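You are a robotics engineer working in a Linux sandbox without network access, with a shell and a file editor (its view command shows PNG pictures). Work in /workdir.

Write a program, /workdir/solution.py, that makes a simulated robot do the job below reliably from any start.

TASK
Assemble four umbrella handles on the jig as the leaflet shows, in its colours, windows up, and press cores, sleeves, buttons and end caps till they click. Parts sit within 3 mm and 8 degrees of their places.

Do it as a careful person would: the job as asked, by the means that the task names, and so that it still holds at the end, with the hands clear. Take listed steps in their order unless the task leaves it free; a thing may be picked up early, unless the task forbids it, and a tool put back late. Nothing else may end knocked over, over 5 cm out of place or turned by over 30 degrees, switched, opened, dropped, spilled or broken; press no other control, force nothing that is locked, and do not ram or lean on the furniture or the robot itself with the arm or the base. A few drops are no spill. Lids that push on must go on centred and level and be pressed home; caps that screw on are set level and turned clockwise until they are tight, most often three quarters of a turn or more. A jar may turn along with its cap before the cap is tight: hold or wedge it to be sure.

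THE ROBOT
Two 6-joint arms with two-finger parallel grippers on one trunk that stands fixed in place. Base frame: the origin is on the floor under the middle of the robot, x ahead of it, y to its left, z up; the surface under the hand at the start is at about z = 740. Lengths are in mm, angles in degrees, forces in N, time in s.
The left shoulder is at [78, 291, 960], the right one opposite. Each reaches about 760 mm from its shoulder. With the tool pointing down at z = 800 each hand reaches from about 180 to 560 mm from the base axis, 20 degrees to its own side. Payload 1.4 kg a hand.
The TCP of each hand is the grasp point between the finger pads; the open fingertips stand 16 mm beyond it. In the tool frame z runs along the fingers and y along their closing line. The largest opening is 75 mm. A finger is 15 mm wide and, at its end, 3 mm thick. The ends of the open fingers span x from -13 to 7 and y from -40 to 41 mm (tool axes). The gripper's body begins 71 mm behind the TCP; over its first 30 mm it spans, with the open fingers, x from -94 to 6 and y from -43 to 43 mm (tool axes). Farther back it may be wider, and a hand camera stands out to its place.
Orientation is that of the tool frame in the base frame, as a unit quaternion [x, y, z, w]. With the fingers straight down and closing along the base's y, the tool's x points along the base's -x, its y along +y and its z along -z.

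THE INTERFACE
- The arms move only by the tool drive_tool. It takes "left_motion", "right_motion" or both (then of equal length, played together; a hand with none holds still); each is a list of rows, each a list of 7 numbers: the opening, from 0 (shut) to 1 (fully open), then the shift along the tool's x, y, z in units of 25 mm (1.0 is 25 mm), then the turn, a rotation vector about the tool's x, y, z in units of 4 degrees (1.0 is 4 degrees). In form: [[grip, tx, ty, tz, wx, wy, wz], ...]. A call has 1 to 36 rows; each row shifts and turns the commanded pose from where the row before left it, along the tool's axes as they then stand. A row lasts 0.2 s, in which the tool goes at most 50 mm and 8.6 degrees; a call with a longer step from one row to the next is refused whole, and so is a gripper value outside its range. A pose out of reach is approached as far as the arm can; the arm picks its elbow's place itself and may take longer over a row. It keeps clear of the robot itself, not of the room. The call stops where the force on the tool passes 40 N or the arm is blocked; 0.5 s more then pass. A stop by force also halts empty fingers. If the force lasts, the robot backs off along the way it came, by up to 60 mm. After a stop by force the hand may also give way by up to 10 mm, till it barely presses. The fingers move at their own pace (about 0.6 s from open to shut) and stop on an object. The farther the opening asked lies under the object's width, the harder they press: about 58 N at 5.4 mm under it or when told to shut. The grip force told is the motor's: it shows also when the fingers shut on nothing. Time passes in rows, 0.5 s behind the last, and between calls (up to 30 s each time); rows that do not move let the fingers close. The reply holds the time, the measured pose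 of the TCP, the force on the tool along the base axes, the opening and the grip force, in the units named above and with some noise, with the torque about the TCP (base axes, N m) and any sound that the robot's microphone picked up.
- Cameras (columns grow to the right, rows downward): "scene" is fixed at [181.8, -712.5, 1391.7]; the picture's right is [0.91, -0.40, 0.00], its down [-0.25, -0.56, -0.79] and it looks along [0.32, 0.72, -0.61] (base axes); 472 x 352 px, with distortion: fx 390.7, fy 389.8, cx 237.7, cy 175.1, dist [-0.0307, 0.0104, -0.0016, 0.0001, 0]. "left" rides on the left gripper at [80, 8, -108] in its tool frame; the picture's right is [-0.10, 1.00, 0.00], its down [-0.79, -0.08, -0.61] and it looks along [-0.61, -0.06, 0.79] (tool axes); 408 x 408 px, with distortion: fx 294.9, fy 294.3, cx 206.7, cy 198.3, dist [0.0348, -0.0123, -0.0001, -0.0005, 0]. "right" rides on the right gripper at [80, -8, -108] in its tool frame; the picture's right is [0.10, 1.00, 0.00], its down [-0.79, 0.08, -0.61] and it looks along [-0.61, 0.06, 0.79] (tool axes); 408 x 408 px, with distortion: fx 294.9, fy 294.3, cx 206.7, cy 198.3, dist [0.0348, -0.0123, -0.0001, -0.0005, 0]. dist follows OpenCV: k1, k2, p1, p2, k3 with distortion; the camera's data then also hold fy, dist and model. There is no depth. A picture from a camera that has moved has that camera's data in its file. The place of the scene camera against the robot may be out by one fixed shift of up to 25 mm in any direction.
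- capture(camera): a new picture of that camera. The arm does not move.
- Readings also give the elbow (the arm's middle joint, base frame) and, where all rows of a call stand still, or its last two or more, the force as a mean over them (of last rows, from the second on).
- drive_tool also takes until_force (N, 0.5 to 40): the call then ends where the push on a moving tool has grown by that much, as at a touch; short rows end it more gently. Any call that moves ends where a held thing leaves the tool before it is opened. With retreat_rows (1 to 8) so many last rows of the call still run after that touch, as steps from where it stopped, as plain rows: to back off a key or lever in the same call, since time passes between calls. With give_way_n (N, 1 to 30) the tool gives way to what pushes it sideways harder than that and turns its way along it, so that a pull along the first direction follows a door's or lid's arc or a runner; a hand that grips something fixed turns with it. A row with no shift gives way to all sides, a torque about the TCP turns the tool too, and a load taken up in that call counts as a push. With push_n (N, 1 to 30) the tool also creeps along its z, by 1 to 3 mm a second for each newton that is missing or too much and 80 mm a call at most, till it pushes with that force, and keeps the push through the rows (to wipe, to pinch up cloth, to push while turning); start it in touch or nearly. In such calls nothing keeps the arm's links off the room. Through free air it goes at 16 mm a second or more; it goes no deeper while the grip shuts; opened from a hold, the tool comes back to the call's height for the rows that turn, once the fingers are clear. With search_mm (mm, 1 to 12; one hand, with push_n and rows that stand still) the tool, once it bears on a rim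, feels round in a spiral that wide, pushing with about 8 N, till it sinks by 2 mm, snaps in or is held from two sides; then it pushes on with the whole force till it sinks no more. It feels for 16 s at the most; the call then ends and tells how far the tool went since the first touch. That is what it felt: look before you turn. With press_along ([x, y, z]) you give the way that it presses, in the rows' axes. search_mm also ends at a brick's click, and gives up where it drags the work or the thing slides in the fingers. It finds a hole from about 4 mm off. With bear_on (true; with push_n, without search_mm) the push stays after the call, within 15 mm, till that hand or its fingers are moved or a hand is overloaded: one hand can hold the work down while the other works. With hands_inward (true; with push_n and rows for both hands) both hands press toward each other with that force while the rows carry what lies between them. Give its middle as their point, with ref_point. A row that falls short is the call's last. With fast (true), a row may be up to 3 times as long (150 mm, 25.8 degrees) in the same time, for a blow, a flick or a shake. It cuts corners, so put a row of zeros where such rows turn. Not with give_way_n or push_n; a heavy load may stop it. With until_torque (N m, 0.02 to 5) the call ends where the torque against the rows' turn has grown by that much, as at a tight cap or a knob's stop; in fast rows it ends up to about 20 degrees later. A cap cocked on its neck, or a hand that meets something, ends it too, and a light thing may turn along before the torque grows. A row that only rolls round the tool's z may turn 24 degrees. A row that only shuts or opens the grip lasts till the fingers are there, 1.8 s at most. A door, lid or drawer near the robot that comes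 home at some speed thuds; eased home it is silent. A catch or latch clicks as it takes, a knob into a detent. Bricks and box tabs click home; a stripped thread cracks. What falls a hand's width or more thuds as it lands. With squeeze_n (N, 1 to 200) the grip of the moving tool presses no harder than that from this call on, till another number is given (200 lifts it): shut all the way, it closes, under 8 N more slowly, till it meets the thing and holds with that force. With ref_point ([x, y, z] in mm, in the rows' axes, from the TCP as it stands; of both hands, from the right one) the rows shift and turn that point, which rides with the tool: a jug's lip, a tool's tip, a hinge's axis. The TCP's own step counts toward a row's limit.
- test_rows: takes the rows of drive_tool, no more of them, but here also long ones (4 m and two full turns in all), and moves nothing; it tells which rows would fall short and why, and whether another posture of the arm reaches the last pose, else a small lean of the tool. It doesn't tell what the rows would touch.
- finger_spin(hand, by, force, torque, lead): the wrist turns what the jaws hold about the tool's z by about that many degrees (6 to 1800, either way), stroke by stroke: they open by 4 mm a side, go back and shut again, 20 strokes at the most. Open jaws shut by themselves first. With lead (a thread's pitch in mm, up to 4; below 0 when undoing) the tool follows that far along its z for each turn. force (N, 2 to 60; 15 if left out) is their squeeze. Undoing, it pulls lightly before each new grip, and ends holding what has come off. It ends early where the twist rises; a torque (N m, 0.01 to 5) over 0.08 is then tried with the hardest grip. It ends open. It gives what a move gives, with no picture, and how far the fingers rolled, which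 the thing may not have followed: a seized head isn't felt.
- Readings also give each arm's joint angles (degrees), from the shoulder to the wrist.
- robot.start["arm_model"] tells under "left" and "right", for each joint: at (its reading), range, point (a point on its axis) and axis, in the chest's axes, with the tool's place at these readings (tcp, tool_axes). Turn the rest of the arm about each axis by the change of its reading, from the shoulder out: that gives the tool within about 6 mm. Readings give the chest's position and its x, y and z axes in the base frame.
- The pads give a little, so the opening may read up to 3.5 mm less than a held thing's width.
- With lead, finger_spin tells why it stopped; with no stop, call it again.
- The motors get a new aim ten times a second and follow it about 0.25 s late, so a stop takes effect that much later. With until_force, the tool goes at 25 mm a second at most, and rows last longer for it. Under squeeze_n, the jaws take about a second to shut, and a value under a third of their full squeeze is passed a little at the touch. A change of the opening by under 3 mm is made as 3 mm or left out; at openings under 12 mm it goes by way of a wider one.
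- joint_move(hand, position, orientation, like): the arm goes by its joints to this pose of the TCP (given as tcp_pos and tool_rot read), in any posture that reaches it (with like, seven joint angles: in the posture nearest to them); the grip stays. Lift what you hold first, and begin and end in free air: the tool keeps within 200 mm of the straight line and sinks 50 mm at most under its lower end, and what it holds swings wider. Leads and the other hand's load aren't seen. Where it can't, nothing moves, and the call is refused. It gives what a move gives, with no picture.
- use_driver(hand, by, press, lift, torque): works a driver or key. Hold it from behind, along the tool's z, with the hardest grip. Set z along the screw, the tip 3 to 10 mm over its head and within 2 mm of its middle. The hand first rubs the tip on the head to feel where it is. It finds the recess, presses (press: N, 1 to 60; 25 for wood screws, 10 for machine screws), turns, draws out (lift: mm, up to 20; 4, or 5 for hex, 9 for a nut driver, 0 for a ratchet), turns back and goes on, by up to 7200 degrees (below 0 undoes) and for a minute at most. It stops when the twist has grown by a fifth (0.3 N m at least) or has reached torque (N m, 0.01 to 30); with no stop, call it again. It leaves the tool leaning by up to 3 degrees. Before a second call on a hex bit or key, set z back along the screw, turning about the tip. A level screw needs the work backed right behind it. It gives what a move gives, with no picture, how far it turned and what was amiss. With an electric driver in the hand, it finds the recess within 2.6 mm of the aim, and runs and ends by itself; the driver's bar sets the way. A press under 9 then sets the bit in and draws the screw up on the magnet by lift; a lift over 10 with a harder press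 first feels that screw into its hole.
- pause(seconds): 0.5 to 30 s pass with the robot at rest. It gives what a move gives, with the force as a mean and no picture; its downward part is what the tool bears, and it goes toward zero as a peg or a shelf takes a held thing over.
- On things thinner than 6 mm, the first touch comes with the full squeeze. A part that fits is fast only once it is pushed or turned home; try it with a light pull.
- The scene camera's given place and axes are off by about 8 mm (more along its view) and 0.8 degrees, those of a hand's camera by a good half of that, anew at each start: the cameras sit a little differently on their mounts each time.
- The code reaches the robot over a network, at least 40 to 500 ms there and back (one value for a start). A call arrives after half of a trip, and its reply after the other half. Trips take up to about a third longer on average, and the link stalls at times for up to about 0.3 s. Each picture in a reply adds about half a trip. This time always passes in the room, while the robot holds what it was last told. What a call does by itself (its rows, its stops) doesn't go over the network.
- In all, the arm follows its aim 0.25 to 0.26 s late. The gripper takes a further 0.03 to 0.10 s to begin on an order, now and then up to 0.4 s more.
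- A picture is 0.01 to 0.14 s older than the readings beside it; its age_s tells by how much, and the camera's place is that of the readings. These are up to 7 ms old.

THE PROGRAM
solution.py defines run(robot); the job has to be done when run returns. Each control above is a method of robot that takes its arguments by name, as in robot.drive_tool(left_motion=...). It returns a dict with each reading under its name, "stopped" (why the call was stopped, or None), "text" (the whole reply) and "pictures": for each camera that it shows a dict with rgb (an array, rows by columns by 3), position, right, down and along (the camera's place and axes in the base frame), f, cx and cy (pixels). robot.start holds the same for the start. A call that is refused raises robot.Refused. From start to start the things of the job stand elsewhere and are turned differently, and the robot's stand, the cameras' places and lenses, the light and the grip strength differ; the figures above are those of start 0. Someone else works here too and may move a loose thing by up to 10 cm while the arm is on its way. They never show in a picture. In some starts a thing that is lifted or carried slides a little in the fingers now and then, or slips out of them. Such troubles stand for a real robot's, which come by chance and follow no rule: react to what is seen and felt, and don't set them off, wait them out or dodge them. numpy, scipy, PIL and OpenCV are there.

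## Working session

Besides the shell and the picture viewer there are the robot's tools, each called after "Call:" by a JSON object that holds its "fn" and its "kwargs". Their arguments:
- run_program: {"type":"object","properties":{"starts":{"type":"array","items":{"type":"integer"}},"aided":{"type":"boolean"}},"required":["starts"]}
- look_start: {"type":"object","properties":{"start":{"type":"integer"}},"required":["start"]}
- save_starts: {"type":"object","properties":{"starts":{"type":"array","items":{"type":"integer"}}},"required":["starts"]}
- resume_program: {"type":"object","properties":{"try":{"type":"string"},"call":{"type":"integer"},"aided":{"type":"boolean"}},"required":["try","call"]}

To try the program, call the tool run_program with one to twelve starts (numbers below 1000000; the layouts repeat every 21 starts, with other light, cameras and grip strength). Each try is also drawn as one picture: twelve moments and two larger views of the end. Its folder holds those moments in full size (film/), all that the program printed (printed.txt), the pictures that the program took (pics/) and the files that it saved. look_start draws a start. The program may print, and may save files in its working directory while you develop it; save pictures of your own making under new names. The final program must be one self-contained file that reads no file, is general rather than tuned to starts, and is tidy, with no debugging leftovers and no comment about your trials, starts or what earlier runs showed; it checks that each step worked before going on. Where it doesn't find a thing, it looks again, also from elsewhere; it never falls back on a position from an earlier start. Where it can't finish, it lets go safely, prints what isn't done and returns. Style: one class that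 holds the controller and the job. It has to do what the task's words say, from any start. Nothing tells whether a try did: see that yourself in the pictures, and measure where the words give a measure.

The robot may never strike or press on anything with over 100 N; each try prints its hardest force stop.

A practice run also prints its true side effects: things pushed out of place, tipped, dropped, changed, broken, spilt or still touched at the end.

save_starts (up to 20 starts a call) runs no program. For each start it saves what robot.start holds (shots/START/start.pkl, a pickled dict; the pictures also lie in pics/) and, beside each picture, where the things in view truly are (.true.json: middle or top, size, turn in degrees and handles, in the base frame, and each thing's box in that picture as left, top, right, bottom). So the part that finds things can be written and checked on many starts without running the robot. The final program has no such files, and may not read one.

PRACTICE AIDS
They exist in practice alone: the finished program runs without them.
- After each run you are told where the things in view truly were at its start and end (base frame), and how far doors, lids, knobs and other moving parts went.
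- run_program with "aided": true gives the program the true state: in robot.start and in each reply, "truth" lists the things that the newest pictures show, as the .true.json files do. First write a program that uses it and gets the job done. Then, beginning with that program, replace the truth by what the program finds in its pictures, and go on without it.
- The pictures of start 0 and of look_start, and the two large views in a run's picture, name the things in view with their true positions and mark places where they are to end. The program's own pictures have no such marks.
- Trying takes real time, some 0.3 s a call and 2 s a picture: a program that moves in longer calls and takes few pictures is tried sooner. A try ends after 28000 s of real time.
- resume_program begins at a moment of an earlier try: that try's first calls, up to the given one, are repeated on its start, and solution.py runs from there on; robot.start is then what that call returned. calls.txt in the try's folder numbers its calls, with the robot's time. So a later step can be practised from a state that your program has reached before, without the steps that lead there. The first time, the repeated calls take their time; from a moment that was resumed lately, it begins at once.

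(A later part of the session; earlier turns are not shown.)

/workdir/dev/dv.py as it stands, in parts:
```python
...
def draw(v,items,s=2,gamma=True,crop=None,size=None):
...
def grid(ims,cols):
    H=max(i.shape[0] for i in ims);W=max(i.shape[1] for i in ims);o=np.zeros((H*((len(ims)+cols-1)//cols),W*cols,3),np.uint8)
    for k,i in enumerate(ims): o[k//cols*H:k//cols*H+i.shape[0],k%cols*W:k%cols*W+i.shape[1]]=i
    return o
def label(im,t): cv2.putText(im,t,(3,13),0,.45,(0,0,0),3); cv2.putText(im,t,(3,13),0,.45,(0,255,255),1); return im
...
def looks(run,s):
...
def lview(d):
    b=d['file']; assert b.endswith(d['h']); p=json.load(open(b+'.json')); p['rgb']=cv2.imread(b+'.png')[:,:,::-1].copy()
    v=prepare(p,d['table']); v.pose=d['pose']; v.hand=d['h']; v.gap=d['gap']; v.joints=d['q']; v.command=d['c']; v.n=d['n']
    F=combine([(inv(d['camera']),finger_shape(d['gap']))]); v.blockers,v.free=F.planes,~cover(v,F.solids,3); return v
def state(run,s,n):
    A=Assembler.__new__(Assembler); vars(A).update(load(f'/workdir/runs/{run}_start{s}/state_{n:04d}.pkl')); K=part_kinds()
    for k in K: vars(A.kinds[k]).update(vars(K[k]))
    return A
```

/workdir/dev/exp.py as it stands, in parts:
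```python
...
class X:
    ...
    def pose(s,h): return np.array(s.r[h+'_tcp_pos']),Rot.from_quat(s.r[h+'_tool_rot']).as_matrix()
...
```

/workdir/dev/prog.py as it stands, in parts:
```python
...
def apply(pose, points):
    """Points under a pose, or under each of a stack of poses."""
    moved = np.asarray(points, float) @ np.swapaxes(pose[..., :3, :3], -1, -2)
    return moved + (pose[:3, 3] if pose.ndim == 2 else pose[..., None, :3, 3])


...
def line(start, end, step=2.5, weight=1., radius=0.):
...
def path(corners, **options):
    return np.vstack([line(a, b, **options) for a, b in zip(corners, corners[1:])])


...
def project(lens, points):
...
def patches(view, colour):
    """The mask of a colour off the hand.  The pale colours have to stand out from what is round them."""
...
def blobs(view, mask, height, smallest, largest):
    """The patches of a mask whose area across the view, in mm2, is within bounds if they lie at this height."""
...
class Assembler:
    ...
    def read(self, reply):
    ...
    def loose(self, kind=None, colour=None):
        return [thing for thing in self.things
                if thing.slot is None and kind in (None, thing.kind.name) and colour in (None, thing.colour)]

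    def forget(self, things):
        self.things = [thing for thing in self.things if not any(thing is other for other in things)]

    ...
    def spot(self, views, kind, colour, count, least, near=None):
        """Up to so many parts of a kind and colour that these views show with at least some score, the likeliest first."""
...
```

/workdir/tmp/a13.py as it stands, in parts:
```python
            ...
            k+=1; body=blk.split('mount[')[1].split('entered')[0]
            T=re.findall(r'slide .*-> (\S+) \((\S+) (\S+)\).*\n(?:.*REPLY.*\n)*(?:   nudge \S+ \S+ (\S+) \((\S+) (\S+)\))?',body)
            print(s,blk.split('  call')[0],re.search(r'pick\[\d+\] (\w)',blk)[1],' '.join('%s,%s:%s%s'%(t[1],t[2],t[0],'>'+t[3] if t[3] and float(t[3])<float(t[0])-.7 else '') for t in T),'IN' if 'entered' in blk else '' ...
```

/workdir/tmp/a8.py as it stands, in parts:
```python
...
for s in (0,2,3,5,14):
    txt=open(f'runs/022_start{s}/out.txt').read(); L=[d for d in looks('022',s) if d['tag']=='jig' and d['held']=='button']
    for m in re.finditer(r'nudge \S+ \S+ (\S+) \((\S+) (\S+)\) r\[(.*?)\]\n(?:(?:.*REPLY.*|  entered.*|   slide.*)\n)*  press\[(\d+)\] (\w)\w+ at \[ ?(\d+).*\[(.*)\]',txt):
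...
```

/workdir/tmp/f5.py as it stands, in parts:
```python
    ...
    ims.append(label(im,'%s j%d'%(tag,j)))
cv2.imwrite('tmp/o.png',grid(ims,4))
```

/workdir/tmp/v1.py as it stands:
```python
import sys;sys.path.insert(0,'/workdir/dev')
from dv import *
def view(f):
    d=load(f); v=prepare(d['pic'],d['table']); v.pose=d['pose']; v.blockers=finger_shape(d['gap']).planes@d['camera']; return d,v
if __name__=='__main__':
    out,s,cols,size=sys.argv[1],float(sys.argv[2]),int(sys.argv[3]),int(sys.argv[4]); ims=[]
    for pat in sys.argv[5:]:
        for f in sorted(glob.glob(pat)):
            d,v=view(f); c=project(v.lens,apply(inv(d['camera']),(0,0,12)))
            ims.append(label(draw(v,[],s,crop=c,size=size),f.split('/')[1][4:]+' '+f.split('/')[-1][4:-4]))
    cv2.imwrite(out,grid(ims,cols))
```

```bash
cd /workdir; cat > tmp/i1.py <<'E'
from v1 import *
import prog
cases=[(0,105,'catch',(497,10,761)),(3,207,'core',(306,-167,764)),(5,80,'core',(336,-196,767)),(5,79,'core',(306,-355,764)),(13,83,'core',(311,-230,766)),(14,159,'core',(355,-283,767)),(2,155,'core',(355,-102,763))]
import re
cases=[]
for s in (0,2,3,5,13,14):
    for m in re.finditer(r'inspect\[(\d+)\] (\w+) (core|catch) \((\S+) (\S+) (\S+)\).*NONE',open(f'runs/022_start{s}/out.txt').read()):
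        if int(m[1])<600: cases.append((s,int(m[1]),m[3],np.array([float(m[i]) for i in(4,5,6)])))
ims=[]
for s,n,k,p in cases:
    L=[d for d in looks('022',s) if d['tag']=='look' and d['n']<=n][-2:]
    N=max(int(f[-8:-4]) for f in glob.glob(f'runs/022_start{s}/state_*') if int(f[-8:-4])<n)
    A=state('022',s,N); th=min(A.loose(k),key=lambda t:norm(t.pose[:3,3]-p)); A.forget([th]); V=[lview(d) for d in L]
    f=A.spot(V,th.kind,th.colour,3,.1,p); print(s,n,k,p,[(t.pose[:3,3].round(),round(t.score,2)) for t in f])
    for v in V:
        mask=patches(v,th.colour); B=blobs(v,mask,p[2],10,1e5); c=project(v.lens,apply(inv(v.pose),p))
        im=draw(v,[],1); m=mask[::-1,::-1]; e=m&~(cv2.erode(np.uint8(m),np.ones((3,3)))>0); im[e]=(0,255,0); cv2.circle(im,(407-int(c[0]),407-int(c[1])),3,(0,0,255),-1)
        ims.append(label(im,'%d %d'%(s,v.n)))
cv2.imwrite('tmp/o.png',grid(ims,4))
E
python tmp/i1.py
```

```text
0 105 catch [497.  10. 761.] [(array([503.,   6., 760.]), np.float64(0.46))]
0 133 core [ 348. -141.  766.] [(array([ 371., -143.,  761.]), np.float64(0.43))]
0 137 core [ 361. -209.  764.] [(array([ 357., -141.,  766.]), np.float64(0.53)), (array([ 351., -272.,  766.]), np.float64(0.49)), (array([ 368., -200.,  767.]), np.float64(0.47))]
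0 367 core [231.  93. 759.] []
2 155 core [ 355. -102.  763.] [(array([366., -94., 770.]), np.float64(0.46))]
3 207 core [ 306. -167.  764.] [(array([ 324., -171.,  760.]), np.float64(0.45))]
5 80 core [ 336. -196.  767.] [(array([ 357., -194.,  767.]), np.float64(0.42))]Traceback (most recent call last):
  File "/workdir/tmp/i1.py", line 12, in <module>
    N=max(int(f[-8:-4]) for f in glob.glob(f'runs/022_start{s}/state_*') if int(f[-8:-4])<n)
ValueError: max() iterable argument is empty
```

```bash
cd /workdir; ls runs/022_start5/state_* | head -3; sed -i 's/N=max(int(f\[-8:-4\]) for f in glob.glob(f.runs\/022_start{s}\/state_\*.) if int(f\[-8:-4\])<n)/NN=sorted(int(f[-8:-4]) for f in glob.glob(f"runs\/022_start{s}\/state_*")); N=max([x for x in NN if x<n] or NN[:1])/' tmp/i1.py; python tmp/i1.py
```

```text
runs/022_start5/state_0075.pkl
runs/022_start5/state_0080.pkl
runs/022_start5/state_0143.pkl
0 105 catch [497.  10. 761.] [(array([503.,   6., 760.]), np.float64(0.46))]
0 133 core [ 348. -141.  766.] [(array([ 371., -143.,  761.]), np.float64(0.43))]
0 137 core [ 361. -209.  764.] [(array([ 357., -141.,  766.]), np.float64(0.53)), (array([ 351., -272.,  766.]), np.float64(0.49)), (array([ 368., -200.,  767.]), np.float64(0.47))]
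0 367 core [231.  93. 759.] []
2 155 core [ 355. -102.  763.] [(array([366., -94., 770.]), np.float64(0.46))]
3 207 core [ 306. -167.  764.] [(array([ 324., -171.,  760.]), np.float64(0.45))]
5 80 core [ 336. -196.  767.] [(array([ 357., -194.,  767.]), np.float64(0.42))]
13 79 core [ 306. -355.  764.] [(array([ 307., -353.,  769.]), np.float64(0.5))]
13 83 core [ 311. -230.  766.] [(array([ 311., -232.,  766.]), np.float64(0.5))]
13 573 catch [421. 540. 759.] [(array([431., 606., 750.]), np.float64(0.5))]
14 159 core [ 355. -283.  767.] [(array([ 368., -283.,  761.]), np.float64(0.48))]
```

View /workdir/tmp/o.png

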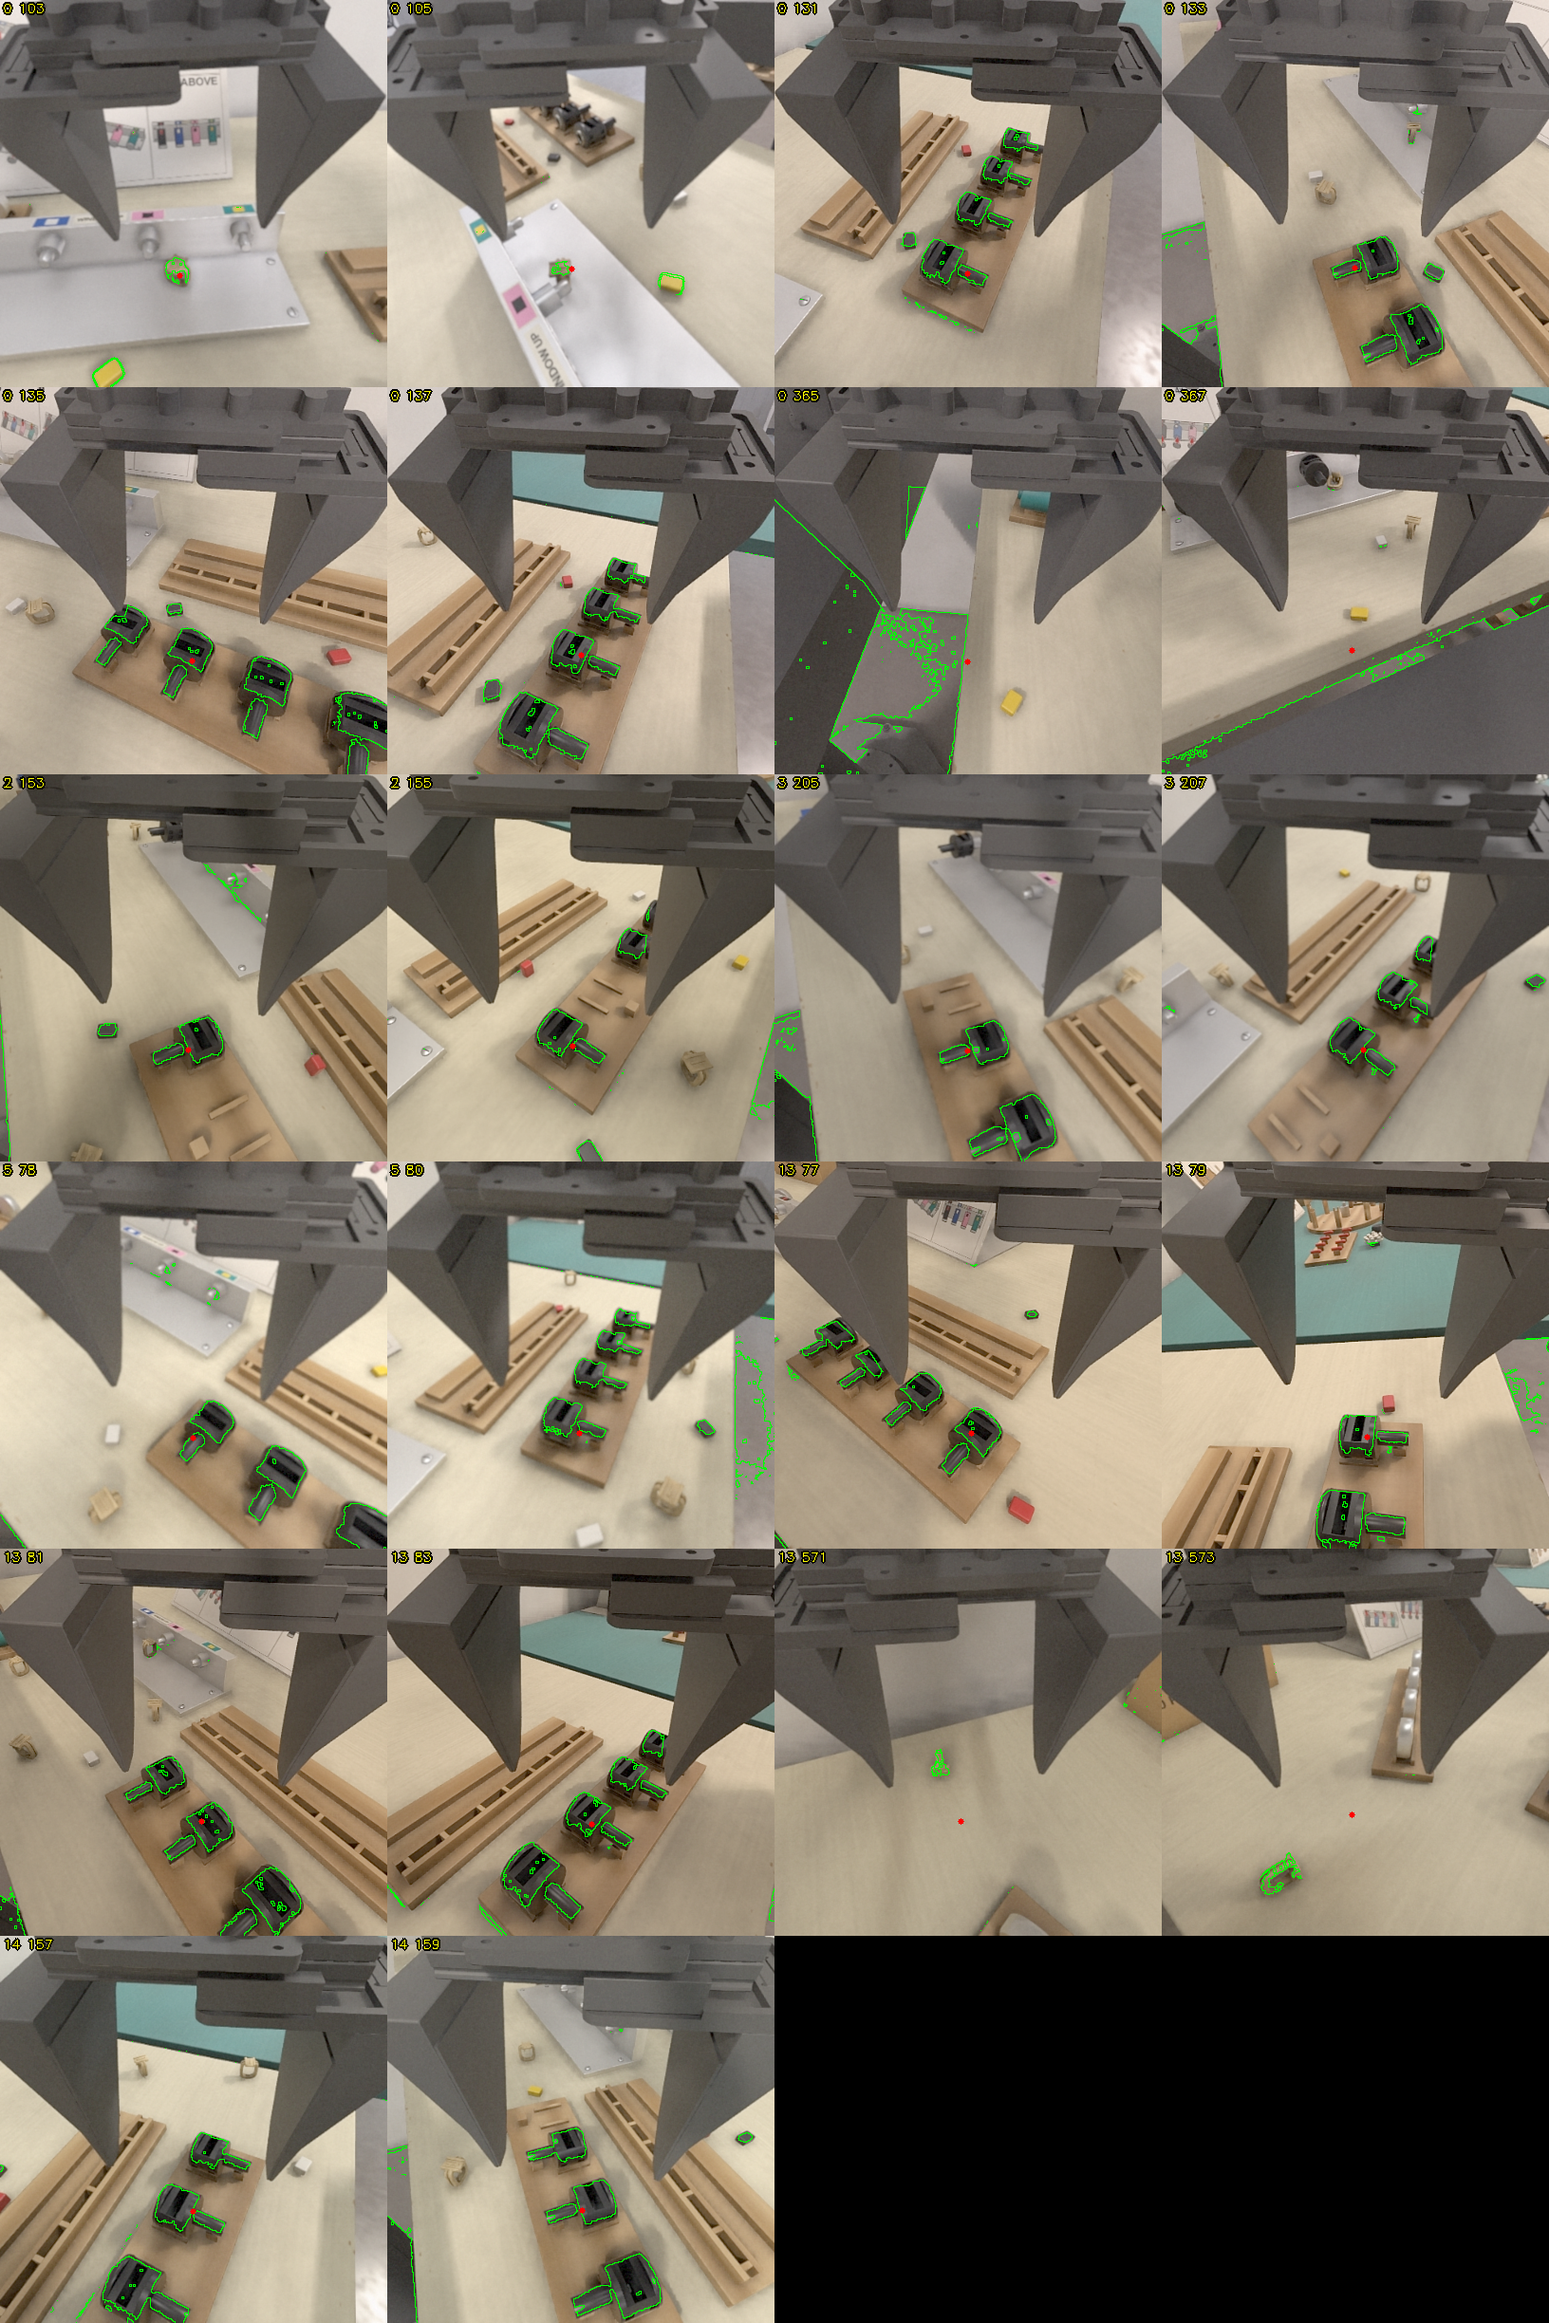

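```bash
cd /workdir; cat > tmp/a15.py <<'E'
from v1 import *
import re
run=sys.argv[1]
E={'core':9,'sleeve':30.2,'cap':6.5,'catch':21.3,'button':2.8}
ims=[]
for k in E:
    im=np.full((400,400,3),255,np.uint8)
    for g in range(-4,5): cv2.line(im,(200+g*45,0),(200+g*45,399),(150 if g==0 else 225,)*3); cv2.line(im,(0,200+g*45),(399,200+g*45),(150 if g==0 else 225,)*3)
    for f in glob.glob(f'runs/{run}_start*/out.txt'):
        for blk in re.split(r'^== ',open(f).read(),flags=re.M):
            if not blk.startswith(k): continue
            blk=re.sub(r'.*REPLY.*\n','',blk)
            for m in re.finditer(r'settle \S+ in \d+\n   slide (\S+) \((\S+) (\S+)\).*-> (\S+) \((\S+) (\S+)\).*\n(?:   nudge \S+ \S+ (\S+) \((\S+) (\S+)\).*\n)?(  entered)?',blk):
                p=np.array([float(m[5]),float(m[6])]); ok=bool(m[10]); direct=ok and float(m[4])<E[k]-min(3.2,.65*E[k])
                if direct: p=(p+[float(m[2]),float(m[3])])/2
                cv2.circle(im,(int(200+45*p[0]),int(200-45*p[1])),3,(0,170,0) if direct else (255,120,0) if ok else (0,0,255),-1)
    ims.append(label(im,k))
cv2.imwrite('tmp/o.png',grid(ims,3))
E
python tmp/a15.py 022
```

```text
(no output)
```

View /workdir/tmp/o.png

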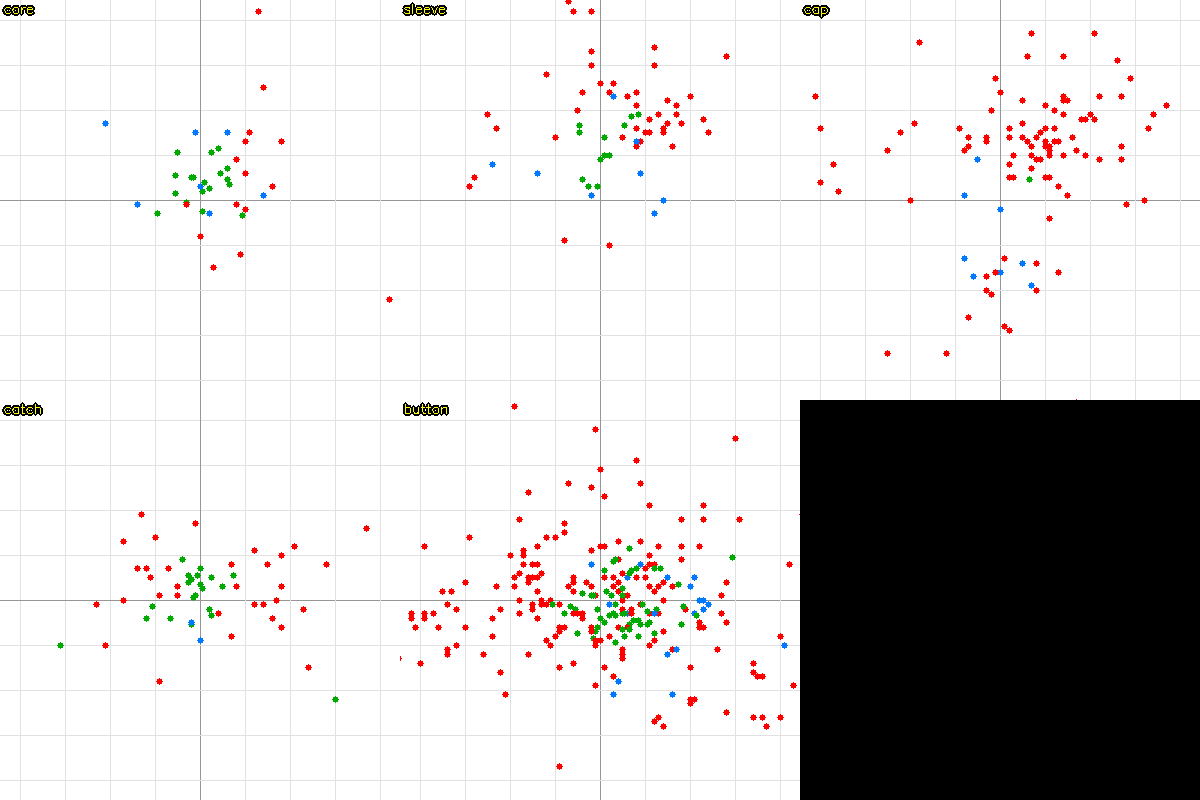

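```bash
cd /workdir; grep -v "hardest" runs/022_start5/out.txt | grep -B7 -A2 "a pose is out of reach" | cut -c1-170; grep -v hardest runs/022_start5/out.txt | grep "pick\[" | tail -8 | cut -c1-120; python - <<'E'
import sys; sys.path.insert(0,'tmp')
from v1 import *
for s in (0,2,3,5,13,14):
    N=sorted(int(f[-8:-4]) for f in glob.glob(f"runs/022_start{s}/state_*"))[0]; A=state('022',s,N); print(s,A.jig[:2,3].round(),A.top.min(0),A.top.max(0))
E
```

```text
   grip[1764] gap 10.4 Q 0.52 [-1.04 -0.14  3.87  0.41 -9.53 -0.1 ] SLID
   jig[1764] True Q 0.75 [ 1.07 -1.83 -0.21  0.01  0.04 -0.09]
   grip[1766] gap 10.4 Q 0.47 [-0.05  0.08 -0.19  0.04  0.08  0.04] 
   jig[1766] True Q 0.71 [ 1.13 -0.4   0.6   0.11 -0.07 -0.13]
   slide 4.2 (-8.3 -3.6) r[ 0.1  0.3 -0.5] -> 7.4 (-3.6 -3.3) r[ 0.6 -0.5 -0.8]
   touch 4.65
   slide 4.4 (-1.1 -3.1) r[ 0.6 -0.5 -0.8] -> 1.4 (-0.9 -3.6) r[ 0.2 -0.  -0.8]
Trying again: a pose is out of reach
   in route < move < enter < mount < fit_part < persist call 1769
   settle 1.66 in 2
--
   grip[2497] gap 10.4 Q 0.63 [-0.   -0.01 -0.02 -0.02  0.07  0.03] 
   jig[2497] True Q 0.65 [ 0.39  0.   -0.2  -0.02 -0.07 -0.02]
   settle 4.11 in 3
   slide 0.6 (0.6 0.3) r[-1.   3.3  0.4] -> 0.9 (2.1 1.1) r[-0.8  3.3  0.4]
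   nudge (2.2, 1.3) 0.8 (2.0 1.6) r[-1.   3.8  0.4]
  entered[2502] [0. 0.]
  press[2513] True at [22.  0.  0.] of 35.0 [3.5  5.2  0.26]
Trying again: a pose is out of reach
   in route < move < let_go < mount < fit_part < persist call 2515
== cap 0  call 2517 t 3487 cpu 138 MB 296
  pick[1983] right cost 1.1 w 11.2 open 25.2 [ -0.8   0.   16.5   0.  -10.    0. ] tool [ -7. -11. -41.]
  pick[2092] right cost 0.0 w 11.2 open 25.2 [ -0.8   0.   16.5   0.  -10.    0. ] tool [  9.  -6. 104.]
  pick[2206] right cost 0.2 w 11.2 open 25.2 [ -0.8   0.   16.5   0.  -10.    0. ] tool [  8.  -5. 102.]
  pick[2349] right cost 0.3 w 11.2 open 25.2 [ -0.8   0.   16.5   0.  -10.    0. ] tool [ -5.  -9. -43.]
  pick[2467] right cost 0.0 w 11.2 open 25.2 [-0.2  0.  16.2  0.  -5.   0. ] tool [  5.  -1. 150.]
  pick[2522] left cost 0.0 w 40.0 open 54.0 [ -7.1   0.    4.3   0.  -30.    0. ] tool [  2. -29.   6.]
  pick[2600] left cost 0.0 w 40.0 open 54.0 [ -7.1   0.    4.3   0.  -30.    0. ] tool [  2. -28.   7.]
  pick[2643] left cost 0.0 w 40.0 open 54.0 [ -7.1   0.    4.3   0.  -30.    0. ] tool [  2. -29.   7.]
0 [527.  72.] [[ 221. -536.]] [[722. 649.]]
2 [521. 115.] [[ 218. -485.]] [[722. 649.]]
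3 [475.  21.] [[ 176. -560.]] [[722. 622.]]
5 [515.  11.] [[ 200. -560.]] [[722. 610.]]
13 [468.  77.] [[ 170. -521.]] [[722. 649.]]
14 [526.  65.] [[ 218. -536.]] [[722. 649.]]
```

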